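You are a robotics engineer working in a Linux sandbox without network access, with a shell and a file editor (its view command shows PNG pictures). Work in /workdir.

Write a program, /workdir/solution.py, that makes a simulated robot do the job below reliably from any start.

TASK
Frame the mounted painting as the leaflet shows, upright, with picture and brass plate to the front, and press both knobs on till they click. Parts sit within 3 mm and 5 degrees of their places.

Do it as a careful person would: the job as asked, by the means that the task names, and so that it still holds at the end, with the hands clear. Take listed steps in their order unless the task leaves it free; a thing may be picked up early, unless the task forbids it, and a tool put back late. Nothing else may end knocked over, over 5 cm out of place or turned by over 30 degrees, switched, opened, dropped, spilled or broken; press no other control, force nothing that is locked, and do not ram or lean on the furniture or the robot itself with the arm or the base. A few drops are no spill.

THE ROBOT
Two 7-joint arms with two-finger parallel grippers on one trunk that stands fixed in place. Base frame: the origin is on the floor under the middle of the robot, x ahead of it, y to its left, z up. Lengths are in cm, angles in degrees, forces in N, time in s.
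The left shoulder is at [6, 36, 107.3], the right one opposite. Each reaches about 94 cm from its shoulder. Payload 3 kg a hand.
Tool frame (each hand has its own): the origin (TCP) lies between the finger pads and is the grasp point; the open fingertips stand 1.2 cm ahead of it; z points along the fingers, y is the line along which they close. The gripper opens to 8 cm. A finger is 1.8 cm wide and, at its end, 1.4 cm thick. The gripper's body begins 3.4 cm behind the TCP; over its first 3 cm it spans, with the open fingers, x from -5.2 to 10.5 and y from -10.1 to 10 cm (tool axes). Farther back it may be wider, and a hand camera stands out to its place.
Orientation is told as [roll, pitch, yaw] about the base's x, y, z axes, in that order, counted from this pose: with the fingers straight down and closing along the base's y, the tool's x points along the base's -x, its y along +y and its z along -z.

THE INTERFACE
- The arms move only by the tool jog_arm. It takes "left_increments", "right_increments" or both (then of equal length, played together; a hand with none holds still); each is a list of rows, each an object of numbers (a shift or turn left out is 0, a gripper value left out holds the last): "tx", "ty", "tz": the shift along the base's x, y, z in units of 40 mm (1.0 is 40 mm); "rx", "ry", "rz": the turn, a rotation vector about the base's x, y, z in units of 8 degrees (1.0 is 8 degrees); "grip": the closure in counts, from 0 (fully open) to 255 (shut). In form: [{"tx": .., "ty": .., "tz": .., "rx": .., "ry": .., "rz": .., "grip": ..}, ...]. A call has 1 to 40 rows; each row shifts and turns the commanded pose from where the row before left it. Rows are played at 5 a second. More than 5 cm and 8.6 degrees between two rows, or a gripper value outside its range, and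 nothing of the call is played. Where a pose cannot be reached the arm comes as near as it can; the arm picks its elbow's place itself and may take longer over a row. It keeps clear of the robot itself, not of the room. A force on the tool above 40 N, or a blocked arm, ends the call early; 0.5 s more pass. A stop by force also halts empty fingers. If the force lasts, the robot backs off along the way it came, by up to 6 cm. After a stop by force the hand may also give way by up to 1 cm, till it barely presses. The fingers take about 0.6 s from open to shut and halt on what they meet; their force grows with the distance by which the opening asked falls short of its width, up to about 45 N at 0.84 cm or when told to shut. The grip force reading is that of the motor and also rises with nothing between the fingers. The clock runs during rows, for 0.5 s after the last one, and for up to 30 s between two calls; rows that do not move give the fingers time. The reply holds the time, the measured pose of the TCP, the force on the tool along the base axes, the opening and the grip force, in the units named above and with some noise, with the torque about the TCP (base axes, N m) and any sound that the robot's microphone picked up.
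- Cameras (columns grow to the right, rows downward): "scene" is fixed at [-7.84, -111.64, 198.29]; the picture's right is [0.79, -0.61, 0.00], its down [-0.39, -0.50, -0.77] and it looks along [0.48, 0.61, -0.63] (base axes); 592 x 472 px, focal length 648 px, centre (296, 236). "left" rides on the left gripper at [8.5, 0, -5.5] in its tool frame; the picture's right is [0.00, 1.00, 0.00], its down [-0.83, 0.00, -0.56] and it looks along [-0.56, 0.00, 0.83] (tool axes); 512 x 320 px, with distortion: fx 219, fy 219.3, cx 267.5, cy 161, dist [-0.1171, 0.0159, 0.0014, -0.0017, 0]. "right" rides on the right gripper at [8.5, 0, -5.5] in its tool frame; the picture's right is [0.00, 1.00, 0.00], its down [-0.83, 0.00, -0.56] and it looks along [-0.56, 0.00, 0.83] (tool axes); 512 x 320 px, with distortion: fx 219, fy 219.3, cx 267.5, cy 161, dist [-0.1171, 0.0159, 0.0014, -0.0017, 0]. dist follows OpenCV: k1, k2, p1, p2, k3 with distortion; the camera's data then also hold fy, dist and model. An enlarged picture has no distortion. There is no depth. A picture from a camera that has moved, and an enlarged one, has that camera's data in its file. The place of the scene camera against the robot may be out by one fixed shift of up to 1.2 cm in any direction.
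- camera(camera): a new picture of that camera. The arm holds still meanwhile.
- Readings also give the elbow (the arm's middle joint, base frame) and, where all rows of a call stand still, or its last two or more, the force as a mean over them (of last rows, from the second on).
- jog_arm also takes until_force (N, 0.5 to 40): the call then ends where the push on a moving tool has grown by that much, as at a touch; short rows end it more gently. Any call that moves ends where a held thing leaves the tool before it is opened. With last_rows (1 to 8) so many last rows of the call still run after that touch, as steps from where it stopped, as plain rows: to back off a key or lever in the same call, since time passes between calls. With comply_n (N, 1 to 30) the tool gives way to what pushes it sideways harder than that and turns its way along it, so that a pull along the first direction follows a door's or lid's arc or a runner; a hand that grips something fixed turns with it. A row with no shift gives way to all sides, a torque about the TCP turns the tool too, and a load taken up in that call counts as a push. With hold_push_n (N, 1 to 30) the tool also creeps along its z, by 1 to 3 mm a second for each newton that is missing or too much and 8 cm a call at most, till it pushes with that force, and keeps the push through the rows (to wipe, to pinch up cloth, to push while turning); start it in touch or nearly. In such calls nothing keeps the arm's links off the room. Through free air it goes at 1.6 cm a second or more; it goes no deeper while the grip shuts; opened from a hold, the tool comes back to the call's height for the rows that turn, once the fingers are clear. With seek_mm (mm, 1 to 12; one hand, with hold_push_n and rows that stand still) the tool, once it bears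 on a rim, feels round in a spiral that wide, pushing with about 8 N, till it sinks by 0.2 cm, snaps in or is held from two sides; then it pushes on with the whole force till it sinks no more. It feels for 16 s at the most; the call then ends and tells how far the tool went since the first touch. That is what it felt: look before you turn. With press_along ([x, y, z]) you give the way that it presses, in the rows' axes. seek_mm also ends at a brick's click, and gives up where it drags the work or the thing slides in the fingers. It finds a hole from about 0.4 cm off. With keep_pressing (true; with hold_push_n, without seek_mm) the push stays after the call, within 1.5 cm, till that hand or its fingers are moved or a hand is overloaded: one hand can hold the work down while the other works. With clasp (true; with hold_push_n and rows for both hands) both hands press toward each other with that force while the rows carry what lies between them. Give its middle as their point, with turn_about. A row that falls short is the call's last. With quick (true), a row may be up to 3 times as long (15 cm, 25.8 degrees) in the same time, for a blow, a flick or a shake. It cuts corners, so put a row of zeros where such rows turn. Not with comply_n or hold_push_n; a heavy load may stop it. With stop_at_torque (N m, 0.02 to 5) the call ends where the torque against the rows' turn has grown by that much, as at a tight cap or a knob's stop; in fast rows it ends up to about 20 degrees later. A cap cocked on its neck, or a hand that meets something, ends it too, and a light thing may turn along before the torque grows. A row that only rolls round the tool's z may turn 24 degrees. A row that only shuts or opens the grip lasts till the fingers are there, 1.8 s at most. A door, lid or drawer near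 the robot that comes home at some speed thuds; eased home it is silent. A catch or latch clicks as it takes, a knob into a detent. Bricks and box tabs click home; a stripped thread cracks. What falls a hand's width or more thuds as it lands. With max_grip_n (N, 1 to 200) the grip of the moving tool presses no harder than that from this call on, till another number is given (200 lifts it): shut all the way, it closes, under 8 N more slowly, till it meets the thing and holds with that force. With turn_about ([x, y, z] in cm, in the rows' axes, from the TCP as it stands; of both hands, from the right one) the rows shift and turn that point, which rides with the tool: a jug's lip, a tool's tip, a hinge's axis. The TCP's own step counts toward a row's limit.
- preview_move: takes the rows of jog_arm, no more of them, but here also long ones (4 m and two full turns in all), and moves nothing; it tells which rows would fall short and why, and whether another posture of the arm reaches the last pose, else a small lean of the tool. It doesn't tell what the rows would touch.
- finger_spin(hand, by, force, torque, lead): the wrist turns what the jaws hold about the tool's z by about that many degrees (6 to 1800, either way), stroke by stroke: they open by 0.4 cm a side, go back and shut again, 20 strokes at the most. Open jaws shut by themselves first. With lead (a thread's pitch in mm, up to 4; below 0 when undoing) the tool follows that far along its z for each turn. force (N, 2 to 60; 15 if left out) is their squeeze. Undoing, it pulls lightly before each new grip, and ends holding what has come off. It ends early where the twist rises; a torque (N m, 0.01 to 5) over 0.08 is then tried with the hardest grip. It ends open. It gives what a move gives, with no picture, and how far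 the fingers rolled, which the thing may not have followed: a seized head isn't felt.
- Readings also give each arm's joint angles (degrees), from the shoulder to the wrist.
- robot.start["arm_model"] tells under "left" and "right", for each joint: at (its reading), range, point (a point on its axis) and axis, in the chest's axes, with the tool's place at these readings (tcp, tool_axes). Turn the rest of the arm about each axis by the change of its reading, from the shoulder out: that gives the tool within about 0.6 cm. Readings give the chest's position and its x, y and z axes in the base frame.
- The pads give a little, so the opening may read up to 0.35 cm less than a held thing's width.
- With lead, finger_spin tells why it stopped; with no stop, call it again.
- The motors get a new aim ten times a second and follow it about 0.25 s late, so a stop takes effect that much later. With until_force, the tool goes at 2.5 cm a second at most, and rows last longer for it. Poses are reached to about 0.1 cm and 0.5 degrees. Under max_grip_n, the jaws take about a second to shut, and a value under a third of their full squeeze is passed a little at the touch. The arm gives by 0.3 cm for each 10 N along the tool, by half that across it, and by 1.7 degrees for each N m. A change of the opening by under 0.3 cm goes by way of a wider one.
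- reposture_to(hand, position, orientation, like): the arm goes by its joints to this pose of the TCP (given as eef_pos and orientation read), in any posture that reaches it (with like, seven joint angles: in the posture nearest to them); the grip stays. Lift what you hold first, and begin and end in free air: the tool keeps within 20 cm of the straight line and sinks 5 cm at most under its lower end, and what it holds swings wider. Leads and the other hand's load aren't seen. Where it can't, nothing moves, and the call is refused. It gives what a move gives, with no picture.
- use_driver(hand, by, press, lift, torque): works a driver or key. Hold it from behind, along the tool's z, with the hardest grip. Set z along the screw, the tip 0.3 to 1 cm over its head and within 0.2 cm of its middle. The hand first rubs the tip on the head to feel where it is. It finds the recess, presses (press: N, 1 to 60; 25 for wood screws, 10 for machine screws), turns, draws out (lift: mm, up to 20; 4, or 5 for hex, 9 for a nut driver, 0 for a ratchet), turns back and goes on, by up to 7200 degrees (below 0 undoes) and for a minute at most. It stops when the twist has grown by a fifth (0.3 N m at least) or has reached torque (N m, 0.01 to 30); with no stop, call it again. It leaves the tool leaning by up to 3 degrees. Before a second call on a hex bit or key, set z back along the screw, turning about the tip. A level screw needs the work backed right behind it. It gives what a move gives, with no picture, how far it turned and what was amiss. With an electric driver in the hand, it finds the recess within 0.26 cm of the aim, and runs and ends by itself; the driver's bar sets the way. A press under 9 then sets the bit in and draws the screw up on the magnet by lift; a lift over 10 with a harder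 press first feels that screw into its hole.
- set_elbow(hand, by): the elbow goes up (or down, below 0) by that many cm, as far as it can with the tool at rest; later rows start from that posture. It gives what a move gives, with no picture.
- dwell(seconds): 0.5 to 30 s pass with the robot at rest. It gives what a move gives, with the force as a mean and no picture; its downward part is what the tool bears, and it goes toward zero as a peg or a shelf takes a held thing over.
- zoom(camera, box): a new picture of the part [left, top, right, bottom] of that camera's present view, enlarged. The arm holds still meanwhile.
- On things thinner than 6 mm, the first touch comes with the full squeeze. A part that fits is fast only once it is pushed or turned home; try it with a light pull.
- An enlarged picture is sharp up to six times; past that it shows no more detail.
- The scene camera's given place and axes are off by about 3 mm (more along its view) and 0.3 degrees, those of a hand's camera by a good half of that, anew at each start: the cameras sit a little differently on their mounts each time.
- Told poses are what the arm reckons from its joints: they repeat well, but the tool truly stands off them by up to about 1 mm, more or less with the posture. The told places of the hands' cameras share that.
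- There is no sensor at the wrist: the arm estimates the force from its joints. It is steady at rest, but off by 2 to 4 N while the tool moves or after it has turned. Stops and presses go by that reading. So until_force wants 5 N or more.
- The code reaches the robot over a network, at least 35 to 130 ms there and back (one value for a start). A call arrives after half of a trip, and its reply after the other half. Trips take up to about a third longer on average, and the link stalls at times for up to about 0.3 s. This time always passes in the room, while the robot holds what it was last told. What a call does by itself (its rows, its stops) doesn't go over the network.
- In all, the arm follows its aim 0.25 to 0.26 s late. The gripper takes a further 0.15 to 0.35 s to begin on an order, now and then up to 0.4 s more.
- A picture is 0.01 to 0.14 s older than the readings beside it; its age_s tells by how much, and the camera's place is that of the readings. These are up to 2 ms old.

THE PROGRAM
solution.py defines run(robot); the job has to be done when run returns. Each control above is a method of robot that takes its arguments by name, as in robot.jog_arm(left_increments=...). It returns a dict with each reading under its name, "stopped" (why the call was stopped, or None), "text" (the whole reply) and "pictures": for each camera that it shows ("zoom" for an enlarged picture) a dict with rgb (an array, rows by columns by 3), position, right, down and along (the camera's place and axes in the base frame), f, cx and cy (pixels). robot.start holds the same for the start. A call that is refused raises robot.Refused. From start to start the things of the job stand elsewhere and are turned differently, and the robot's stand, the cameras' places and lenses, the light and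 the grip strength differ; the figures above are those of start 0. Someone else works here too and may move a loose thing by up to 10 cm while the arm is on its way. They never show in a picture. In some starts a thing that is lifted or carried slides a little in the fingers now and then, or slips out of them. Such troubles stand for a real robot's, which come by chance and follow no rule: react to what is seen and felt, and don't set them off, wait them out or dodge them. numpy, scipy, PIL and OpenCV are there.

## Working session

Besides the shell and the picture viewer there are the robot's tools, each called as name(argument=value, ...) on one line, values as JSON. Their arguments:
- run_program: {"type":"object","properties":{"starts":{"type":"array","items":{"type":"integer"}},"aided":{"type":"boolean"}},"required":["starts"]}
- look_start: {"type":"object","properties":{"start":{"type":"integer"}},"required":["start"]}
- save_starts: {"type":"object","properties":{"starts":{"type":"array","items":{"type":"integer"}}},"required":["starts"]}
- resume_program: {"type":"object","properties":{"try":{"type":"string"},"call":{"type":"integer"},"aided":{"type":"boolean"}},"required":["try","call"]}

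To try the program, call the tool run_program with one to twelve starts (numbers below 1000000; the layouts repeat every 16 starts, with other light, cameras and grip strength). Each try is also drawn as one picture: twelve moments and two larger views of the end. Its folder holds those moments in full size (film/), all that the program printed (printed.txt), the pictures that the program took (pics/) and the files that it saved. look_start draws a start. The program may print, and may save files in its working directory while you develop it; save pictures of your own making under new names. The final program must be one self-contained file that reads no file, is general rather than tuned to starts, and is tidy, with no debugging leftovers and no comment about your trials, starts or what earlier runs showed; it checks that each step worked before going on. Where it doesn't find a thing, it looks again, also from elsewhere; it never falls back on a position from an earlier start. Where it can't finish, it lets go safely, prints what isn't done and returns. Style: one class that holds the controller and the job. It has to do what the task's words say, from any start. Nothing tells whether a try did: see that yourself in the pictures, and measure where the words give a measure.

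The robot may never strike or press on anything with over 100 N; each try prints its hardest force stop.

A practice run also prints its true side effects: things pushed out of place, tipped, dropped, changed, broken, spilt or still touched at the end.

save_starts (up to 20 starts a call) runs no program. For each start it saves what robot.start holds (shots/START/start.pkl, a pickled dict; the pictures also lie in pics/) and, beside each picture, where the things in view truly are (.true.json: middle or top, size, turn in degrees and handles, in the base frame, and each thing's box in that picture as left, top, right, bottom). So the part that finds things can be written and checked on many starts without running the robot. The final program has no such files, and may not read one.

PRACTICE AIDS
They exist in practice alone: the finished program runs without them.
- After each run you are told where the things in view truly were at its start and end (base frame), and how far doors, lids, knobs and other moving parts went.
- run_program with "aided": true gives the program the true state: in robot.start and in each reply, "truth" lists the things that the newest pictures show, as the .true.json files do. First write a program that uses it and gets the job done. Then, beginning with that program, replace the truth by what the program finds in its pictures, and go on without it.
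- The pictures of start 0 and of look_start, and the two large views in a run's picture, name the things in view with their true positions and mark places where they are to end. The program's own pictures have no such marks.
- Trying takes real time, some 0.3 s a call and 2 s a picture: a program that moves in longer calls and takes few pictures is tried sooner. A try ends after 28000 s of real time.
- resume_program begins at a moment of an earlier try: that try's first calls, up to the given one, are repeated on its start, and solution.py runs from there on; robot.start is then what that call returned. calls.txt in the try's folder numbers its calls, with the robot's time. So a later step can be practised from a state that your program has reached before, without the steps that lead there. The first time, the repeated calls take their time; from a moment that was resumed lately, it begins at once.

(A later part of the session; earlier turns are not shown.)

run_program(starts=[51,64,67,81,82,83,84,85,86,87,88,89])

```text
start 51: the program ran to its end; ended at 1086 s after 661 calls; force stops 0; side effects: none; picture: runs/028_start51/film.png
truly, at the start (base frame, cm): frame plinth middle [81.8, -17.7, 76.2], turned -105.0 degrees; grooved post middle [70.9, 2.6, 76.6], turned -87.0 degrees; grooved post middle [76.2, -32.9, 76.6], turned -91.0 degrees; clear pane middle [65.6, -41.2, 84.5], turned -128.0 degrees; window mount middle [75.7, 13.2, 84.5], turned -84.0 degrees; mounted painting middle [84.7, -45.2, 84.5], turned -120.0 degrees; backing board middle [88.5, 6.1, 84.5], turned -76.0 degrees; top rail middle [63.8, -17.1, 75.7], turned -94.0 degrees; brass knob middle [70.5, -14.0, 76.1], turned -78.0 degrees; brass knob middle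 [72.0, -24.3, 76.1], turned -93.0 degrees; slotted block middle [65.7, -41.2, 76.3], turned -128.0 degrees; slotted block middle [75.6, 13.2, 76.3], turned -84.0 degrees; slotted block middle [84.6, -45.1, 76.3], turned -120.0 degrees
truly, at the end (base frame, cm): frame plinth middle [64.6, -6.0, 76.2], turned -91.0 degrees; grooved post middle [64.8, 0.9, 86.6], turned -91.0 degrees; grooved post middle [64.4, -12.9, 86.6], turned 89.0 degrees; clear pane middle [63.6, -5.9, 86.3], turned -91.0 degrees; window mount middle [64.3, -5.9, 86.3], turned -91.0 degrees; mounted painting middle [64.9, -5.9, 86.3], turned -91.0 degrees; backing board middle [65.6, -6.0, 86.3], turned -91.0 degrees; top rail middle [64.6, -6.0, 96.0], turned -91.0 degrees; brass knob middle [64.8, 0.9, 97.8], turned 42.0 degrees; brass knob middle [64.4, -12.9, 97.8], turned -2.0 degrees
The painting is framed.
 undone [] []

start 64: the program ran to its end; ended at 1361 s after 828 calls; force stops 0; side effects: none; picture: runs/028_start64/film.png
truly, at the start (base frame, cm): frame plinth middle [83.1, -18.1, 76.2], turned -72.0 degrees; grooved post middle [82.2, -0.5, 76.6], turned -97.0 degrees; grooved post middle [75.9, -32.7, 76.6], turned -90.0 degrees; clear pane middle [68.7, -47.7, 84.5], turned -103.0 degrees; window mount middle [74.9, 18.5, 84.5], turned -85.0 degrees; mounted painting middle [84.6, -40.3, 84.5], turned -90.0 degrees; backing board middle [89.9, 10.3, 84.5], turned -100.0 degrees; top rail middle [61.5, -14.6, 75.7], turned -101.0 degrees; brass knob middle [68.2, -11.0, 76.1], turned -82.0 degrees; brass knob middle [72.3, -21.7, 76.1], turned -74.0 degrees; slotted block middle [68.9, -47.7, 76.3], turned -103.0 degrees; slotted block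 middle [84.4, -40.3, 76.3], turned -90.0 degrees; slotted block middle [74.7, 18.5, 76.3], turned -85.0 degrees
truly, at the end (base frame, cm): frame plinth middle [64.3, -6.1, 76.2], turned -90.0 degrees; grooved post middle [64.3, 0.9, 86.6], turned -90.0 degrees; grooved post middle [64.3, -13.0, 86.6], turned 91.0 degrees; clear pane middle [63.3, -6.1, 86.3], turned -90.0 degrees; window mount middle [64.0, -6.1, 86.3], turned -90.0 degrees; mounted painting middle [64.6, -6.0, 86.3], turned -90.0 degrees; backing board middle [65.3, -6.0, 86.3], turned -90.0 degrees; top rail middle [64.3, -6.1, 96.0], turned -90.0 degrees; brass knob middle [64.3, -13.0, 97.8], turned -169.0 degrees; brass knob middle [64.3, 0.9, 97.8], turned -44.0 degrees
The painting is framed.
[113 216s] TROUBLE the fingers missed the rail ['park', 'park', 'pick', 'grip', 'grip']
[400 680s] TROUBLE the board is nowhere to be seen []
[472 807s] TROUBLE the board is nowhere to be seen []
 undone [] []

start 67: the program ran to its end; ended at 972 s after 576 calls; force stops 0; side effects: fr post0 is still touched; picture: runs/028_start67/film.png
truly, at the start (base frame, cm): frame plinth middle [81.8, -17.7, 76.2], turned -105.0 degrees; grooved post middle [70.9, 2.6, 76.6], turned -87.0 degrees; grooved post middle [76.2, -32.9, 76.6], turned -91.0 degrees; clear pane middle [65.6, -41.2, 84.5], turned -128.0 degrees; window mount middle [75.7, 13.2, 84.5], turned -84.0 degrees; mounted painting middle [84.7, -45.2, 84.5], turned -120.0 degrees; backing board middle [88.5, 6.1, 84.5], turned -76.0 degrees; top rail middle [63.8, -17.1, 75.7], turned -94.0 degrees; brass knob middle [70.5, -14.0, 76.1], turned -78.0 degrees; brass knob middle [72.0, -24.3, 76.1], turned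 -93.0 degrees; slotted block middle [65.7, -41.2, 76.3], turned -128.0 degrees; slotted block middle [75.6, 13.2, 76.3], turned -84.0 degrees; slotted block middle [84.6, -45.1, 76.3], turned -120.0 degrees
truly, at the end (base frame, cm): frame plinth middle [81.8, -17.7, 76.2], turned -105.0 degrees; grooved post middle [73.8, -2.0, 80.2], turned 4.0 degrees; grooved post middle [76.2, -32.9, 76.6], turned -91.0 degrees; clear pane middle [65.6, -41.2, 84.5], turned -128.0 degrees; window mount middle [75.7, 13.3, 84.5], turned -84.0 degrees; mounted painting middle [84.7, -45.2, 84.5], turned -120.0 degrees; backing board middle [88.5, 6.1, 84.5], turned -76.0 degrees; top rail middle [63.8, -17.1, 75.7], turned -94.0 degrees; brass knob middle [70.5, -14.0, 76.1], turned -78.0 degrees; brass knob middle [72.0, -24.3, 76.1], turned -93.0 degrees; slotted block middle [75.5, 13.3, 76.3], turned -84.0 degrees; slotted block middle [88.4, 6.1, 76.3], turned -76.0 degrees; framing leaflet middle [104.8, -16.7, 88.3], turned -86.0 degrees; slotted block middle [65.7, -41.2, 76.3], turned -128.0 degrees; slotted block middle [84.6, -45.1, 76.3], turned -120.0 degrees
[82 172s] TROUBLE no hand can get at the post ['park', 'park', 'pick', 'grip', 'grip']
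[168 333s] TROUBLE there is no room for the post ['take_stock', 'park', 'park']
[204 390s] TROUBLE there is no room for the post ['take_stock', 'park', 'park']
[255 466s] TROUBLE there is no room for the post ['take_stock', 'park', 'park']
[294 525s] TROUBLE there is no room for the post ['take_stock', 'park', 'park']
[333 585s] TROUBLE there is no room for the post ['take_stock', 'park', 'park']
[375 651s] TROUBLE there is no room for the post ['take_stock', 'park', 'park']
[409 707s] TROUBLE there is no room for the post ['take_stock', 'park', 'park']
[448 768s] TROUBLE there is no room for the post ['take_stock', 'park', 'park']
[487 826s] TROUBLE there is no room for the post ['take_stock', 'park', 'park']
[531 893s] TROUBLE there is no room for the post ['take_stock', 'park', 'park']
[576 972s] TROUBLE there is no room for the post ['take_stock', 'park', 'park']
[576 972s] TROUBLE there is no room for the post ['park', 'park']
[576 972s] TROUBLE there is no room for the post ['park', 'park']
 undone ['post', 'post', 'board', 'painting', 'mount', 'pane', 'rail', 'knob', 'knob'] []

start 81: the program ran to its end; ended at 1048 s after 673 calls; force stops 0; side effects: none; picture: runs/028_start81/film.png
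truly, at the start (base frame, cm): frame plinth middle [77.9, -19.0, 76.2], turned -92.0 degrees; grooved post middle [70.6, 2.7, 76.6], turned -117.0 degrees; grooved post middle [71.7, -36.6, 76.6], turned -98.0 degrees; clear pane middle [76.4, -55.0, 84.5], turned -93.0 degrees; window mount middle [72.0, 16.9, 84.5], turned -65.0 degrees; mounted painting middle [91.5, -26.3, 84.5], turned -99.0 degrees; backing board middle [86.8, 10.1, 84.5], turned -97.0 degrees; top rail middle [62.9, -14.8, 75.7], turned -94.0 degrees; brass knob middle [68.3, -11.7, 76.1], turned -103.0 degrees; brass knob middle [69.9, -17.0, 76.1], turned -98.0 degrees; slotted block middle [71.8, 16.8, 76.3], turned -65.0 degrees; slotted block middle [76.6, -55.0, 76.3], turned -93.0 degrees; slotted block middle [86.6, 10.1, 76.3], turned -97.0 degrees; slotted block middle [91.4, -26.2, 76.3], turned -99.0 degrees
truly, at the end (base frame, cm): frame plinth middle [64.4, -6.2, 76.2], turned -90.0 degrees; grooved post middle [64.4, 0.7, 86.6], turned -90.0 degrees; grooved post middle [64.4, -13.2, 86.6], turned 90.0 degrees; clear pane middle [63.4, -6.2, 86.3], turned -90.0 degrees; window mount middle [64.0, -6.3, 86.3], turned -90.0 degrees; mounted painting middle [64.6, -6.2, 86.3], turned -90.0 degrees; backing board middle [65.3, -6.2, 86.3], turned -90.0 degrees; top rail middle [64.4, -6.3, 96.0], turned -90.0 degrees; brass knob middle [64.4, 0.7, 97.8], turned -14.0 degrees; brass knob middle [64.4, -13.2, 97.8], turned -8.0 degrees
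The painting is framed.
[116 229s] TROUBLE the rail slipped out of the right hand ['park', 'park', 'pick', 'glide', 'check_loads']
[340 588s]    m0340_041_post_best 0.86 [ 1.42  0.02  0.46 -0.02  4.31 -0.  ] NOTE slid
 undone [] []

start 82: the program ran to its end; ended at 1202 s after 733 calls; force stops 0; side effects: none; picture: runs/028_start82/film.png
truly, at the start (base frame, cm): frame plinth middle [80.0, -16.7, 76.2], turned -103.0 degrees; grooved post middle [76.3, -1.7, 76.6], turned -88.0 degrees; grooved post middle [77.9, -33.1, 76.6], turned -97.0 degrees; clear pane middle [67.9, -46.3, 84.5], turned -112.0 degrees; window mount middle [67.1, 13.9, 84.5], turned -93.0 degrees; mounted painting middle [84.1, -45.2, 84.5], turned -67.0 degrees; backing board middle [87.5, 6.7, 84.5], turned -96.0 degrees; top rail middle [60.4, -17.6, 75.7], turned -104.0 degrees; brass knob middle [70.6, -6.9, 76.1], turned -87.0 degrees; brass knob middle [67.7, -12.8, 76.1], turned -61.0 degrees; slotted block middle [66.9, 13.9, 76.3], turned -93.0 degrees; slotted block middle [87.4, 6.8, 76.3], turned -96.0 degrees; slotted block middle [68.1, -46.3, 76.3], turned -112.0 degrees
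truly, at the end (base frame, cm): frame plinth middle [64.6, -6.3, 76.2], turned -92.0 degrees; grooved post middle [64.4, -13.2, 86.6], turned 88.0 degrees; grooved post middle [64.8, 0.6, 86.6], turned -92.0 degrees; clear pane middle [63.6, -6.3, 86.3], turned -92.0 degrees; window mount middle [64.3, -6.3, 86.3], turned -92.0 degrees; mounted painting middle [64.9, -6.3, 86.3], turned -92.0 degrees; backing board middle [65.6, -6.3, 86.3], turned -92.0 degrees; top rail middle [64.6, -6.3, 96.0], turned -92.0 degrees; brass knob middle [64.4, -13.2, 97.8], turned -108.0 degrees; brass knob middle [64.8, 0.7, 97.8], turned -169.0 degrees
The painting is framed.
[140 266s] TROUBLE the knob slipped out of the right hand ['park', 'park', 'pick', 'glide', 'check_loads']
[314 578s]    m0314_040_post_best 0.97 [ 0.03  0.    1.64 -0.   -0.05  0.01] NOTE slid
[466 789s]    m0466_074_mount_best 1.0 [ 2.07  0.02  1.3  -0.02  6.6   0.01] NOTE slid
[598 978s] TROUBLE the knob is not where it was ['grip', 'grip', 'refind', 'hush', 'refind']
 undone [] []

start 83: the program ran to its end; ended at 1076 s after 669 calls; force stops 0; side effects: none; picture: runs/028_start83/film.png
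truly, at the start (base frame, cm): frame plinth middle [81.8, -17.7, 76.2], turned -105.0 degrees; grooved post middle [70.9, 2.6, 76.6], turned -87.0 degrees; grooved post middle [76.2, -32.9, 76.6], turned -91.0 degrees; clear pane middle [65.6, -41.2, 84.5], turned -128.0 degrees; window mount middle [75.7, 13.2, 84.5], turned -84.0 degrees; mounted painting middle [84.7, -45.2, 84.5], turned -120.0 degrees; backing board middle [88.5, 6.1, 84.5], turned -76.0 degrees; top rail middle [63.8, -17.1, 75.7], turned -94.0 degrees; brass knob middle [70.5, -14.0, 76.1], turned -78.0 degrees; brass knob middle [72.0, -24.3, 76.1], turned -93.0 degrees; slotted block middle [75.6, 13.2, 76.3], turned -84.0 degrees; slotted block middle [65.7, -41.2, 76.3], turned -128.0 degrees; slotted block middle [88.4, 6.1, 76.3], turned -76.0 degrees
truly, at the end (base frame, cm): frame plinth middle [64.9, -6.5, 76.2], turned -93.0 degrees; grooved post middle [65.3, 0.4, 86.6], turned -93.0 degrees; grooved post middle [64.6, -13.4, 86.6], turned 88.0 degrees; clear pane middle [63.9, -6.4, 86.3], turned -93.0 degrees; window mount middle [64.5, -6.5, 86.3], turned -93.0 degrees; mounted painting middle [65.2, -6.5, 86.3], turned -93.0 degrees; backing board middle [65.9, -6.6, 86.3], turned -93.0 degrees; top rail middle [64.9, -6.5, 96.0], turned -93.0 degrees; brass knob middle [64.6, -13.4, 97.8], turned 7.0 degrees; brass knob middle [65.3, 0.4, 97.8], turned 25.0 degrees
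The painting is framed.
[135 259s] TROUBLE the knob is not where it was ['grip', 'grip', 'refind', 'hush', 'refind']
 undone [] []

start 84: the program ran to its end; ended at 1309 s after 807 calls; force stops 0; side effects: none; picture: runs/028_start84/film.png
truly, at the start (base frame, cm): frame plinth middle [79.8, -15.3, 76.2], turned -103.0 degrees; grooved post middle [74.3, -1.4, 76.6], turned -91.0 degrees; grooved post middle [76.4, -30.7, 76.6], turned -95.0 degrees; clear pane middle [77.7, -42.9, 84.5], turned -87.0 degrees; window mount middle [71.5, 9.4, 84.5], turned -130.0 degrees; mounted painting middle [86.3, -42.4, 84.5], turned -86.0 degrees; backing board middle [89.0, 6.3, 84.5], turned -97.0 degrees; top rail middle [60.4, -24.8, 75.7], turned -95.0 degrees; brass knob middle [67.5, -11.5, 76.1], turned -115.0 degrees; brass knob middle [69.3, -22.5, 76.1], turned -87.0 degrees; slotted block middle [71.4, 9.5, 76.3], turned -130.0 degrees; slotted block middle [77.9, -42.9, 76.3], turned -87.0 degrees
truly, at the end (base frame, cm): frame plinth middle [65.5, -8.3, 76.2], turned -91.0 degrees; grooved post middle [65.6, -1.4, 86.6], turned -91.0 degrees; grooved post middle [65.4, -15.3, 86.6], turned 89.0 degrees; clear pane middle [64.5, -8.3, 86.3], turned -91.0 degrees; window mount middle [65.2, -8.3, 86.3], turned -91.0 degrees; mounted painting middle [65.8, -8.3, 86.3], turned -91.0 degrees; backing board middle [66.5, -8.3, 86.3], turned -91.0 degrees; top rail middle [65.5, -8.3, 96.0], turned -91.0 degrees; brass knob middle [65.6, -1.4, 97.8], turned -77.0 degrees; brass knob middle [65.4, -15.3, 97.8], turned -140.0 degrees
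The painting is framed.
[320 587s] TROUBLE the board is nowhere to be seen []
[432 752s]    m0432_062_painting_best 0.99 [ 0.42  0.01  1.07 -0.01  0.36  0.  ] NOTE slid
[550 909s] NOTE wedged
[551 914s] TROUBLE the pane jams in its grooves ['install', 'install', 'push_home']
[592 970s] NOTE wedged
[593 974s] TROUBLE the pane jams in its grooves ['install', 'install', 'push_home']
[635 1035s] NOTE wedged
[636 1040s] TROUBLE the pane jams in its grooves ['install', 'install', 'push_home']
 undone [] []

start 85: the program ran to its end; ended at 1447 s after 896 calls; force stops 0; side effects: none; picture: runs/028_start85/film.png
truly, at the start (base frame, cm): frame plinth middle [80.0, -16.2, 76.2], turned -81.0 degrees; grooved post middle [75.9, -0.7, 76.6], turned -90.0 degrees; grooved post middle [69.5, -34.0, 76.6], turned -110.0 degrees; clear pane middle [82.1, -56.3, 84.5], turned -61.0 degrees; window mount middle [76.6, 24.7, 84.5], turned -116.0 degrees; mounted painting middle [87.6, -42.7, 84.5], turned -108.0 degrees; backing board middle [86.5, 7.3, 84.5], turned -88.0 degrees; top rail middle [60.2, -13.2, 75.7], turned -98.0 degrees; brass knob middle [67.1, -13.0, 76.1], turned -73.0 degrees; brass knob middle [67.5, -21.1, 76.1], turned -71.0 degrees; slotted block middle [76.4, 24.8, 76.3], turned -116.0 degrees; slotted block middle [86.3, 7.3, 76.3], turned -88.0 degrees
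truly, at the end (base frame, cm): frame plinth middle [64.2, -5.5, 76.2], turned -91.0 degrees; grooved post middle [64.3, 1.4, 86.6], turned -91.0 degrees; grooved post middle [64.1, -12.4, 86.6], turned 90.0 degrees; clear pane middle [63.2, -5.5, 86.3], turned -91.0 degrees; window mount middle [63.8, -5.5, 86.3], turned -91.0 degrees; mounted painting middle [64.5, -5.5, 86.3], turned -91.0 degrees; backing board middle [65.2, -5.5, 86.3], turned -91.0 degrees; top rail middle [64.2, -5.5, 96.0], turned -91.0 degrees; brass knob middle [64.1, -12.4, 97.8], turned -21.0 degrees; brass knob middle [64.3, 1.4, 97.8], turned 43.0 degrees
The painting is framed.
[241 414s] TROUBLE the post slipped out of the right hand ['meet', 'travel', '<genexpr>', 'swing', 'check_loads']
[282 486s] TROUBLE the post slipped out of the right hand ['present', 'fetch', 'pick', 'glide', 'check_loads']
[616 978s] NOTE ['heard: thud', 'stopped (right hand): the held thing left the tool; the commanded pose is now the measured one']
[617 980s] TROUBLE the knob slipped out of the right hand ['present', 'travel', '<genexpr>', 'swing', 'check_loads']
[690 1124s] TROUBLE the frame stood in the way of the knob ['present', 'fetch', 'park', 'park', 'turn_frame_away']
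[721 1176s] TROUBLE the knob doesn't lie as it seemed to ['park', 'park', 'pick', 'grip', 'grip']
 undone [] []

start 86: the program ran to its end; ended at 1574 s after 801 calls; force stops 0; side effects: fr post0 on the floor; picture: runs/028_start86/film.png
truly, at the start (base frame, cm): frame plinth middle [80.7, -16.3, 76.2], turned -78.0 degrees; grooved post middle [75.9, -0.7, 76.6], turned -90.0 degrees; grooved post middle [73.9, -36.0, 76.6], turned -91.0 degrees; clear pane middle [78.0, -54.2, 84.5], turned -77.0 degrees; window mount middle [65.7, 9.5, 84.5], turned -118.0 degrees; mounted painting middle [95.5, -34.2, 84.5], turned -121.0 degrees; backing board middle [84.7, 6.9, 84.5], turned -104.0 degrees; top rail middle [62.0, -13.3, 75.7], turned -70.0 degrees; brass knob middle [71.2, -7.5, 76.1], turned -76.0 degrees; brass knob middle [70.7, -18.7, 76.1], turned -87.0 degrees; slotted block middle [65.5, 9.6, 76.3], turned -118.0 degrees; slotted block middle [84.6, 6.9, 76.3], turned -104.0 degrees
truly, at the end (base frame, cm): frame plinth middle [64.4, -9.3, 76.2], turned -92.0 degrees; grooved post middle [41.3, -28.3, 1.1], turned -46.0 degrees; grooved post middle [64.7, -2.4, 86.6], turned -92.0 degrees; clear pane middle [78.0, -54.2, 84.5], turned -77.0 degrees; window mount middle [65.7, 9.5, 84.5], turned -118.0 degrees; mounted painting middle [95.5, -34.2, 84.5], turned -121.0 degrees; backing board middle [84.7, 6.9, 84.5], turned -104.0 degrees; top rail middle [64.0, -50.0, 75.7], turned -70.0 degrees; brass knob middle [72.0, -40.1, 76.1], turned -166.0 degrees; brass knob middle [68.1, -42.1, 76.1], turned -67.0 degrees
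69  0.  ] NOTE slid
[301 565s]    m0301_040_post_best 0.35 [ 0.28  0.    2.29 -0.   -4.65 -0.  ] NOTE slid
[306 572s] TROUBLE the left hand missed the post ['install', 'install', 'present', 'fetch', 'hand_over']
[323 601s]    m0323_041_post_best 0.65 [-0.29 -0.   -1.   -0.    3.68  0.  ] NOTE slid
[328 609s]    m0328_042_post_best 0.44 [ 1.87 -0.   -3.64 -0.    2.18  0.  ] NOTE slid
[333 616s] TROUBLE the left hand missed the post ['install', 'install', 'present', 'fetch', 'hand_over']
[351 644s]    m0351_043_post_best 0.68 [  3.56   0.     6.36   0.   -24.1   -0.  ] NOTE slid
[354 648s] TROUBLE the hands find no way to pass the post ['install', 'present', 'fetch', 'hand_over', 'meet']
[369 670s]    m0369_044_post_best 0.63 [-2.69 -0.    1.17  0.   -1.51 -0.  ] NOTE slid
[391 703s]    m0391_046_post_best 0.72 [-2.48 -0.   -2.91 -0.   10.03  0.  ] NOTE slid
[400 714s] TROUBLE the right hand missed the post ['install', 'install', 'present', 'fetch', 'hand_over']
[419 742s]    m0419_048_post_best 0.56 [ 2.58 -0.   -0.81  0.   -8.3  -0.  ] NOTE slid
[424 747s]    m0424_049_post_best 0.68 [ 2.57  0.    1.41  0.   -0.45  0.  ] NOTE slid
[427 752s] TROUBLE the right hand missed the post ['install', 'install', 'present', 'fetch', 'hand_over']
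[445 785s]    m0445_050_post_best 0.56 [-1.08  0.   -1.43 -0.   16.02 -0.  ] NOTE slid
[450 790s]    m0450_051_post_best 0.42 [  2.14  -0.01   1.77  -0.   -18.3   -0.01] NOTE slid
[455 797s] TROUBLE the right hand missed the post ['install', 'install', 'present', 'fetch', 'hand_over']
[474 826s]    m0474_052_post_best 0.66 [ 0.42 -0.    1.69 -0.   -6.46 -0.01] NOTE slid
[480 834s]    m0480_053_post_best 0.65 [ 2.25 -0.   -0.4   0.    0.27  0.  ] NOTE slid
[507 872s]    m0507_056_post_best 0.75 [ 0.51 -0.01  1.84  0.01  0.31 -0.  ] NOTE slid
[512 876s]    m0512_058_post_best 0.68 [-0.28 -0.01 -2.09  0.02  0.44  0.  ] NOTE slid
[532 905s] TROUBLE the post is not in its place ['install', 'install', 'confirm']
[596 1046s] TROUBLE the post is nowhere to be seen []
[659 1208s] TROUBLE the post is nowhere to be seen []
[731 1421s] NOTE ['heard: thud']
[732 1423s] NOTE ['heard: thud, thud']
[736 1426s] TROUBLE no hand can get at the post ['park', 'park', 'pick', 'grip', 'grip']
[767 1490s] TROUBLE no hand can get at the post ['park', 'park', 'pick', 'grip', 'grip']
[798 1562s] TROUBLE no hand can get at the post ['park', 'park', 'pick', 'grip', 'grip']
 undone ['post', 'board', 'painting', 'mount', 'pane', 'rail', 'knob', 'knob'] []

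start 87: the program ran to its end; ended at 1116 s after 702 calls; force stops 0; side effects: none; picture: runs/028_start87/film.png
truly, at the start (base frame, cm): frame plinth middle [82.9, -15.2, 76.2], turned -115.0 degrees; grooved post middle [75.9, -0.7, 76.6], turned -90.0 degrees; grooved post middle [70.6, -33.5, 76.6], turned -79.0 degrees; clear pane middle [66.0, -50.2, 84.5], turned -93.0 degrees; window mount middle [72.4, 15.2, 84.5], turned -124.0 degrees; mounted painting middle [93.0, -38.6, 84.5], turned -68.0 degrees; backing board middle [85.1, 7.3, 84.5], turned -77.0 degrees; top rail middle [60.6, -18.6, 75.7], turned -82.0 degrees; brass knob middle [71.2, -11.0, 76.1], turned -69.0 degrees; brass knob middle [70.8, -21.2, 76.1], turned -82.0 degrees; slotted block middle [72.3, 15.3, 76.3], turned -124.0 degrees; slotted block middle [84.9, 7.3, 76.3], turned -77.0 degrees; slotted block middle [66.1, -50.2, 76.3], turned -93.0 degrees
truly, at the end (base frame, cm): frame plinth middle [65.1, -6.3, 76.2], turned -94.0 degrees; grooved post middle [65.6, 0.6, 86.6], turned -94.0 degrees; grooved post middle [64.7, -13.2, 86.6], turned 86.0 degrees; clear pane middle [64.1, -6.2, 86.3], turned -94.0 degrees; window mount middle [64.8, -6.3, 86.3], turned -94.0 degrees; mounted painting middle [65.4, -6.3, 86.3], turned -94.0 degrees; backing board middle [66.1, -6.4, 86.3], turned -94.0 degrees; top rail middle [65.1, -6.3, 96.0], turned -94.0 degrees; brass knob middle [65.6, 0.6, 97.8], turned -76.0 degrees; brass knob middle [64.7, -13.2, 97.8], turned -113.0 degrees
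The painting is framed.
[117 234s] TROUBLE the rail is not where it was ['grip', 'grip', 'refind', 'hush', 'refind']
 undone [] []

start 88: the program ran to its end; ended at 2165 s after 1202 calls; force stops 0; side effects: none; picture: runs/028_start88/film.png
truly, at the start (base frame, cm): frame plinth middle [79.6, -14.7, 76.2], turned -106.0 degrees; grooved post middle [77.2, -0.6, 76.6], turned -89.0 degrees; grooved post middle [70.0, -30.9, 76.6], turned -87.0 degrees; clear pane middle [65.1, -42.4, 84.5], turned -126.0 degrees; window mount middle [66.5, 22.0, 84.5], turned -88.0 degrees; mounted painting middle [82.5, -43.1, 84.5], turned -92.0 degrees; backing board middle [84.8, 8.9, 84.5], turned -66.0 degrees; top rail middle [60.1, -17.3, 75.7], turned -92.0 degrees; brass knob middle [67.9, -8.2, 76.1], turned -119.0 degrees; brass knob middle [68.1, -15.3, 76.1], turned -82.0 degrees; slotted block middle [66.4, 22.0, 76.3], turned -88.0 degrees; slotted block middle [65.3, -42.4, 76.3], turned -126.0 degrees; slotted block middle [84.7, 8.8, 76.3], turned -66.0 degrees
truly, at the end (base frame, cm): frame plinth middle [64.9, -6.5, 76.2], turned -87.0 degrees; grooved post middle [64.6, 0.4, 86.6], turned -87.0 degrees; grooved post middle [65.3, -13.4, 86.6], turned 94.0 degrees; clear pane middle [68.4, -47.4, 84.5], turned -146.0 degrees; window mount middle [66.5, 22.0, 84.5], turned -88.0 degrees; mounted painting middle [82.5, -43.1, 84.5], turned -92.0 degrees; backing board middle [89.1, 25.0, 76.7], turned 6.0 degrees; top rail middle [76.0, -60.0, 75.7], turned -92.0 degrees; brass knob middle [60.0, -26.0, 76.1], turned -119.0 degrees; brass knob middle [68.0, -66.1, 76.1], turned -80.0 degrees; slotted block middle [68.3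, -47.5, 76.3], turned -146.0 degrees; slotted block middle [82.4, -43.1, 76.3], turned -92.0 degrees
[158 287s] TROUBLE something lies where nothing was ['place_plinth', 'park', 'park']
[403 692s] TROUBLE the board is nowhere to be seen []
[481 839s] TROUBLE the board is nowhere to be seen []
[545 952s] TROUBLE the board is nowhere to be seen []
[606 1062s] TROUBLE the board is nowhere to be seen []
[675 1193s] TROUBLE the board is nowhere to be seen []
[743 1312s] TROUBLE the board is nowhere to be seen []
[806 1429s] TROUBLE the board is nowhere to be seen []
[867 1544s] TROUBLE the board is nowhere to be seen []
[932 1663s] TROUBLE the board is nowhere to be seen []
[994 1772s] TROUBLE the board is nowhere to be seen []
[1054 1881s] TROUBLE the board is nowhere to be seen []
[1125 2012s] TROUBLE the board is nowhere to be seen []
[1202 2165s] TROUBLE the board is nowhere to be seen []
 undone ['board', 'painting', 'mount', 'pane', 'rail', 'knob', 'knob'] []

start 89: the program ran to its end; ended at 1002 s after 634 calls; force stops 0; side effects: none; picture: runs/028_start89/film.png
truly, at the start (base frame, cm): frame plinth middle [77.6, -15.4, 76.2], turned -85.0 degrees; grooved post middle [67.5, 1.0, 76.6], turned -97.0 degrees; grooved post middle [75.2, -29.8, 76.6], turned -91.0 degrees; clear pane middle [70.4, -48.6, 84.5], turned -53.0 degrees; window mount middle [69.0, 19.4, 84.5], turned -75.0 degrees; mounted painting middle [83.3, -44.0, 84.5], turned -122.0 degrees; backing board middle [87.5, 7.1, 84.5], turned -95.0 degrees; top rail middle [59.9, -22.8, 75.7], turned -88.0 degrees; brass knob middle [65.5, -11.2, 76.1], turned -83.0 degrees; brass knob middle [65.8, -23.3, 76.1], turned -106.0 degrees; slotted block middle [68.9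, 19.4, 76.3], turned -75.0 degrees
truly, at the end (base frame, cm): frame plinth middle [64.2, -6.2, 76.2], turned -91.0 degrees; grooved post middle [64.4, 0.7, 86.6], turned -91.0 degrees; grooved post middle [64.1, -13.1, 86.6], turned 89.0 degrees; clear pane middle [63.2, -6.2, 86.3], turned -92.0 degrees; window mount middle [63.9, -6.1, 86.3], turned -91.0 degrees; mounted painting middle [64.5, -6.2, 86.3], turned -91.0 degrees; backing board middle [65.2, -6.2, 86.3], turned -91.0 degrees; top rail middle [64.2, -6.2, 96.0], turned -91.0 degrees; brass knob middle [64.1, -13.1, 97.8], turned -45.0 degrees; brass knob middle [64.4, 0.7, 97.8], turned 5.0 degrees
The painting is framed.
[241 424s] TROUBLE the post is not where it was ['grip', 'grip', 'refind', 'hush', 'refind']
 undone [] []
```

```bash
cd /workdir/dev; cat lg; ./lg 028 88 0 420 170 | grep -v "fit m\|settled\|STATE" | head -150
```

```text
#!/bin/bash
# lg run start from to [width]
sed 's/array//g; s/  */ /g; s/the force on the tool changed by as much as was asked.*/TOUCH/; s/until_force/uf/' /workdir/runs/$1_start$2/log.txt | awk -v a=$3 -v b=$4 '{n=substr($1,2)+0; if(n>=a&&n<=b) print}' | grep -v -E "STATE" | cut -c1-${5:-170}
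[1 0s] CAL left [ 0.04 0.06 0.18 0. -0. -0.07]
[2 0s] CAL right [ 0. 0.27 0.1 0. -0. -0.01]
[25 37s] SURVEY 11 [('leaflet', [101.6, -25.4, 88.2]), ('plinth', [79.6, -14.7, 76.2]), ('pane', [65.1, -42.4, 84.5]), ('mount', [66.4, 22.2, 84.5]), ('post', [77.0, -0.6
[46 100s] SURVEY 13 [('leaflet', [101.6, -25.5, 88.2]), ('plinth', [79.6, -14.8, 76.2]), ('pane', [65.2, -42.5, 84.5]), ('mount', [66.5, 22.2, 84.5]), ('post', [77.0, -0.
[67 141s] SURVEY 13 [('leaflet', [101.5, -25.4, 88.2]), ('plinth', [79.5, -14.8, 76.2]), ('pane', [65.1, -42.4, 84.5]), ('mount', [66.4, 22.2, 84.5]), ('post', [76.9, -0.
[74 157s] m0074_003_plinth_refind 0.91 [ 0.27 0.03 0. -0. -0. -0.03] up 1.0
[74 157s] examined plinth [ 79.74 -14.76 76.2 ] turned 0 up 1.0 [0.97, 0.99, 0.92, 0.96, 1.0, 0.91]
[84 172s] m0084_004_post_refind 0.86 [ 0. 0. -0. -0. -0. 0.] up 0.0
[84 172s] examined post [77.07 -0.61 76.6 ] turned 0 up 0.0 [0.87, 0.86, 0.07, 0.62, 0.03, 0.86]
[93 188s] m0093_005_rail_refind 0.89 [-0. 0. -0. 0. 0. 0.] up 1.0
[93 188s] examined rail [ 60.24 -17.32 75.7 ] turned 180 up 1.0 [0.88, 0.89, 0.34, 0.88]
[101 198s] m0101_006_post_refind 0.98 [-0. -0. -0. 0. -0. -0.] up 0.0
[101 198s] examined post [ 69.95 -30.88 76.6 ] turned 0 up 0.0 [0.98, 0.98, 0.41, 0.71, 0.08, 0.98]
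[108 210s] m0108_007_knob_refind 0.67 [ 0.25 0.16 -0. 0. 0. -1.75] up 1.0
[108 210s] examined knob [67.96 -8.16 76.1 ] turned 2 up 1.0 []
[113 218s] m0113_008_knob_refind 0.9 [ 0.29 0.15 -0. -0. 0. -1.17] up 1.0
[113 218s] examined knob [ 68.27 -15.26 76.1 ] turned 1 up 1.0 []
[113 218s] === park rail [ 60.24 -17.32 75.7 ]
[113 218s] grip rail right (0, 0) [0. 0. 1.5] 0.1
[116 223s] m0116_009_rail_refind 0.91 [-0.15 0.01 -0. -0. 0. -0.21] up 1.0
[118 227s] jog right {'uf': 9} [60.06, -17.3, 76.51] F [-0.5, 0.3, 0.7] w 5.61 []
[119 227s] m0119_010_rail_still 0.98 96 [ 0.01 0.01 -0. 0. -0. 0.16]
[120 229s] hold right rail at [ 0. -0. 1.49] z [-0. 0. -1.] w 3.51 tool [ 60.06 -17.31 76.49] q [ 12. 35. 6. 120. -8. 26. -63.]
[127 240s] jog right {'uf': 9} [76.03, -59.96, 79.02] F [1.6, -0.4, 0.2] w 3.51 []
[128 242s] jog right {'uf': 6} [76.11, -59.98, 76.49] F [0.1, -0.8, 1.5] w 3.51 []
[131 244s] m0131_011_rail_refind 0.85 [ 0.05 0.04 -0. 0. -0. 0.23] up 1.0
[131 244s] parked [ 76.05 -59.96 75.7 ]
[131 244s] === park post [77.07 -0.61 76.6 ]
[131 244s] grip post left (0, 0) [-0.45 0. 5.5 ] 1.3
[139 260s] m0139_012_post_refind 1.0 [0.06 0.03 0. 0. 0. 0.05] up 0.0
[141 264s] jog left {'uf': 9} [73.69, -0.6, 77.04] F [-0.4, 0.4, 0.6] w 4.2 []
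[142 264s] m0142_013_post_still 0.94 77 [ 0.01 0.02 -0. 0. -0. -0.25]
[143 266s] hold left post at [-0.44 -0. 5.56] z [ 1. -0. -0.] w 2.16 tool [73.69 -0.59 77.04] q [27. 65. 3. 61. -3. 55. 30.]
[154 282s] jog left {'uf': 9} [58.01, 33.43, 79.5] F [-0.5, -1.1, 0.2] w 2.16 []
[155 285s] jog left {'uf': 6} [58.05, 33.38, 77.01] F [0.4, 1.1, -0.3] w 2.16 ['stopped in row 9 (left hand): TOUCH
[158 287s] m0158_014_post_refind 1.0 [ 0.09 -0.06 -0. -0. -0. 0.08] up 0.0
[158 287s] TROUBLE something lies where nothing was ['place_plinth', 'park', 'park']
[184 327s] SURVEY 13 [('leaflet', [101.9, -25.3, 88.2]), ('plinth', [79.7, -14.9, 76.2]), ('pane', [65.2, -42.6, 84.5]), ('mount', [66.5, 22.1, 84.5]), ('post', [58.0, 30
[205 368s] SURVEY 13 [('leaflet', [101.6, -25.4, 88.2]), ('plinth', [79.5, -14.8, 76.2]), ('pane', [65.1, -42.5, 84.5]), ('mount', [66.4, 22.1, 84.5]), ('post', [57.9, 30
[225 405s] SURVEY 13 [('leaflet', [101.7, -25.4, 88.2]), ('plinth', [79.6, -14.8, 76.2]), ('pane', [65.3, -42.5, 84.5]), ('mount', [66.5, 22.1, 84.5]), ('post', [58.0, 30
[231 422s] m0231_015_rail_refind 0.82 [ 0. 0. -0. -0. -0. -0.02] up 1.0
[231 422s] examined rail [ 76.11 -59.92 75.7 ] turned 180 up 1.0 [0.99, 0.93, 0.8, 0.81, 0.26, 0.81]
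[231 422s] === park knob [67.91 -8.26 76.1 ]
[231 422s] grip knob right (0, 0) [0. 0. 1.55] 0.2
[235 434s] m0235_016_knob_refind 0.87 [-0.01 0.1 -0. -0. 0. -1.38] up 1.0
[237 440s] jog right {'uf': 9} [67.88, -8.19, 76.55] F [-0.9, -0.2, 0.9] w 4.2 []
[238 440s] m0238_017_knob_still 0.88 59 [ 0.03 -0.01 0. -0. -0. 0.38]
[239 441s] hold right knob at [ 0. -0.03 1.55] z [ 0. -0. -1.] w 2.01 tool [67.88 -8.19 76.55] q [ 17. 48. 8. 94. -10. 38. -62.]
[243 448s] jog right {'uf': 9} [60.07, -25.99, 79.0] F [-1.1, -0.3, -2.0] w 2.01 []
[244 451s] jog right {'uf': 6} [60.06, -25.98, 76.54] F [1.0, 1.1, 3.1] w 2.01 ['stopped in row 9 (right hand): TOUCH
[247 454s] m0247_018_knob_refind 0.93 [ 0.05 0.04 -0. -0. 0. -0.64] up 1.0
[247 454s] parked [ 60.05 -25.96 76.1 ]
[247 454s] === park knob [ 68.2 -15.36 76.1 ]
[247 454s] grip knob right (0, 0) [0. 0. 1.55] 0.1
[250 460s] m0250_019_knob_refind 0.93 [-0.02 0.09 -0. -0. 0. 2.9 ] up 1.0
[252 465s] jog right {'uf': 9} [68.27, -15.16, 76.66] F [-1.0, -0.4, -0.4] w 4.2 []
[253 465s] m0253_020_knob_still 0.91 58 [-0.01 0.04 0. -0. 0. 0.15]
[254 466s] hold right knob at [-0. 0.1 1.64] z [-0. 0. -1.] w 1.98 tool [ 68.27 -15.17 76.64] q [ 14. 45. 5. 100. -5. 36. -66.]
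[260 477s] jog right {'uf': 9} [67.99, -65.88, 79.14] F [0.0, -0.1, -0.7] w 1.98 []
[261 480s] jog right {'uf': 6} [68.0, -65.95, 76.62] F [-0.5, 0.1, 2.2] w 1.98 []
[264 482s] m0264_021_knob_refind 0.91 [-0.01 -0.04 -0.01 -0.01 -0.4 2.92] up 1.0
[264 482s] parked [ 67.98 -66.04 76.1 ]
[269 490s] m0269_022_plinth_refind 1.0 [-0.16 0.03 -0. -0. -0. -0.13] up 1.0
[271 494s] jog right {'uf': 9} [79.45, -14.69, 79.6] F [0.1, -1.5, -0.3] w 7.95 []
[272 494s] m0272_023_plinth_still 0.96 191 [ 0.02 -0.03 0. 0. -0. -0.05]
[273 496s] jog right {'uf': 6} [79.45, -14.65, 78.66] F [-1.1, 0.9, -1.0] w 7.95 ['stopped in row 8 (right hand): TOUCH
[274 498s] jog right {'hold_push_n': 12} [79.46, -14.66, 78.65] F [-7.5, 0.3, 12.8] w 7.92 []
[275 504s] jog right {'hold_push_n': 12} [64.38, -6.04, 78.66] F [2.3, -1.4, 13.2] w 7.95 []
[277 505s] m0277_024_plinth_refind 1.0 [ 0.43 -0.45 -0. -0. -0. 2.9 ] up 1.0
[277 505s] === install post
[277 505s] grip post left (0, 0) [-0.45 0. 5.5 ] 1.1
[284 519s] m0284_025_post_refind 1.0 [ 0.09 -0.24 0. 0. -0. 0.13] up 0.0
[286 524s] jog left {'uf': 9} [58.08, 33.41, 77.05] F [-0.6, -0.8, -1.1] w 4.17 []
[287 524s] m0287_026_post_still 0.95 77 [-0.01 0.01 -0. -0. -0. -0.09]
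[288 525s] hold left post at [-0.45 -0. 5.52] z [1. 0. 0.] w 2.16 tool [58.08 33.41 77.05] q [ 1. 29. 1. 131. -2. 20. -85.]
[294 536s] m0294_027_post_best 1.03 [-0.25 -0. 0.07 0. 0.12 -0.01] 
[295 536s] ribbing (np.float64(-1.0), np.float64(0.4013687703690689))
[299 541s] m0299_028_post_best 0.79 [ 0.28 0. -0.13 -0. 0.07 -0. ] 
[301 545s] jog right {'uf': 9} [71.63, -17.27, 105.49] F [-1.0, -1.5, -0.1] w 5.73 []
[302 547s] hold right post at [-0. 0. 17.34] z [-0. -0. -1.] w 3.18 tool [ 71.63 -17.27 105.49] q [ 2. 32. 0. 83. 52. 85. -29.]
[315 563s] m0315_029_post_best 0.95 [-0.11 -0.02 -0.13 0.03 -0.15 0.01] 
[317 567s] jog right {'uf': 8} [64.56, 0.4, 97.23] F [1.0, -0.1, -0.3] w 3.18 []
[320 567s] m0320_031_post_best 0.95 [ 0.1 -0.01 -0.15 0.02 0.04 0.01] 
[326 576s] jog right {'uf': 6} [64.54, 0.38, 95.85] F [0.6, -0.2, -0.6] w 3.18 []
[326 576s] TAP post right [0. 0.] in depth 0.66 foot [0.01 0.02] [ 0.15 -0.11 -0.16]
[327 580s] jog right {'uf': 22} [64.58, 0.4, 94.76] F [-0.5, -1.4, 19.7] w 3.18 []
[331 583s] m0331_034_post_best 1.0 [ 0.02 -0.01 0.01 -0.01 0.03 -0.04] 
[331 583s] seat post [1. 0.01]
[331 583s] === install post
[331 583s] === slide pane [ 65.3 -42.47 84.49]
[331 583s] grip pane right (0, 0) [ 0. 0. 15.1] 0.1
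[337 597s] m0337_035_pane_refind 0.94 [ 0.05 0.28 0. -0.2 -0.28 -0.08] up 1.0
[339 602s] jog right {'uf': 9} [65.27, -42.15, 90.68] F [-1.0, -0.1, -0.1] w 3.18 []
[340 602s] m0340_036_pane_still 1.0 106 [-0.04 -0.07 0. 0.02 0.03 -0.16]
[341 604s] hold right pane at [ 0. -0. 15.1] z [ 0. 0. -1.] w 0.15 tool [ 65.27 -42.14 90.69] q [ -4. 20. -2. 118. 0. 41. -60.]
[344 610s] slid [ 68.64 -47.32 84.63] -55.8
[344 610s] grip post right (0, 0) [-0.45 0. 8.5 ] 0.2
[349 617s] m0349_037_post_refind 0.94 [ 0.01 0.09 -0. 0. -0. -0.08] up 0.0
[351 622s] jog right {'uf': 9} [69.26, -30.96, 77.04] F [-0.2, 0.8, 1.7] w 4.17 []
[352 622s] m0352_038_post_still 0.97 70 [ 0.02 -0.03 -0. 0. -0. 0.05]
[353 623s] hold right post at [-0.44 -0. 8.39] z [ 1. 0. -0.] w 2.16 tool [ 69.26 -30.97 77.04] q [ 8. 41. -3. 106. 3. 33. 0.]
[359 634s] m0359_039_post_best 0.92 [ 0.01 -0. -0.1 -0. 0.19 -0. ] 
[360 634s] ribbing (np.float64(1.0), np.float64(0.008191565308758133))
[366 644s] m0366_040_post_best 0.94 [-0.1 0. 0.06 -0. -0.02 -0. ] 
[368 648s] jog left {'uf': 9} [72.24, 1.5, 97.46] F [0.1, -0.6, -0.6] w 5.76 []
[369 649s] hold left post at [-0. 0.06 17.49] z [-0. 0. -1.] w 3.18 tool [72.22 1.47 97.48] q [ -6. 40. 32. 91. 48. 45. -189.]
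[384 669s] m0384_041_post_best 0.85 [-0.15 0.01 0.05 -0.02 0.17 -0.01] 
[386 674s] jog left {'uf': 8} [65.38, -13.41, 97.38] F [-0.1, -0.7, -0.4] w 3.18 []
[389 674s] m0389_043_post_best 0.84 [-0.02 0.01 -0.06 -0.01 0.19 -0.01] 
[398 686s] jog left {'uf': 6} [65.4, -13.3, 96.11] F [-1.1, 0.0, -0.9] w 3.18 []
[398 686s] TAP post left [0. 0.] in depth 0.63 foot [-0.02 0. ] [-0.03 -0.02 0.15]
[399 690s] jog left {'uf': 22} [65.38, -13.37, 94.98] F [-1.8, 2.5, 19.5] w 3.18 []
[403 692s] m0403_046_post_best 0.98 [-0.01 -0.02 -0.04 0.12 -0.08 0.05] 
[403 692s] seat post [ 0.98 -0.04]
[403 692s] TROUBLE the board is nowhere to be seen []
```

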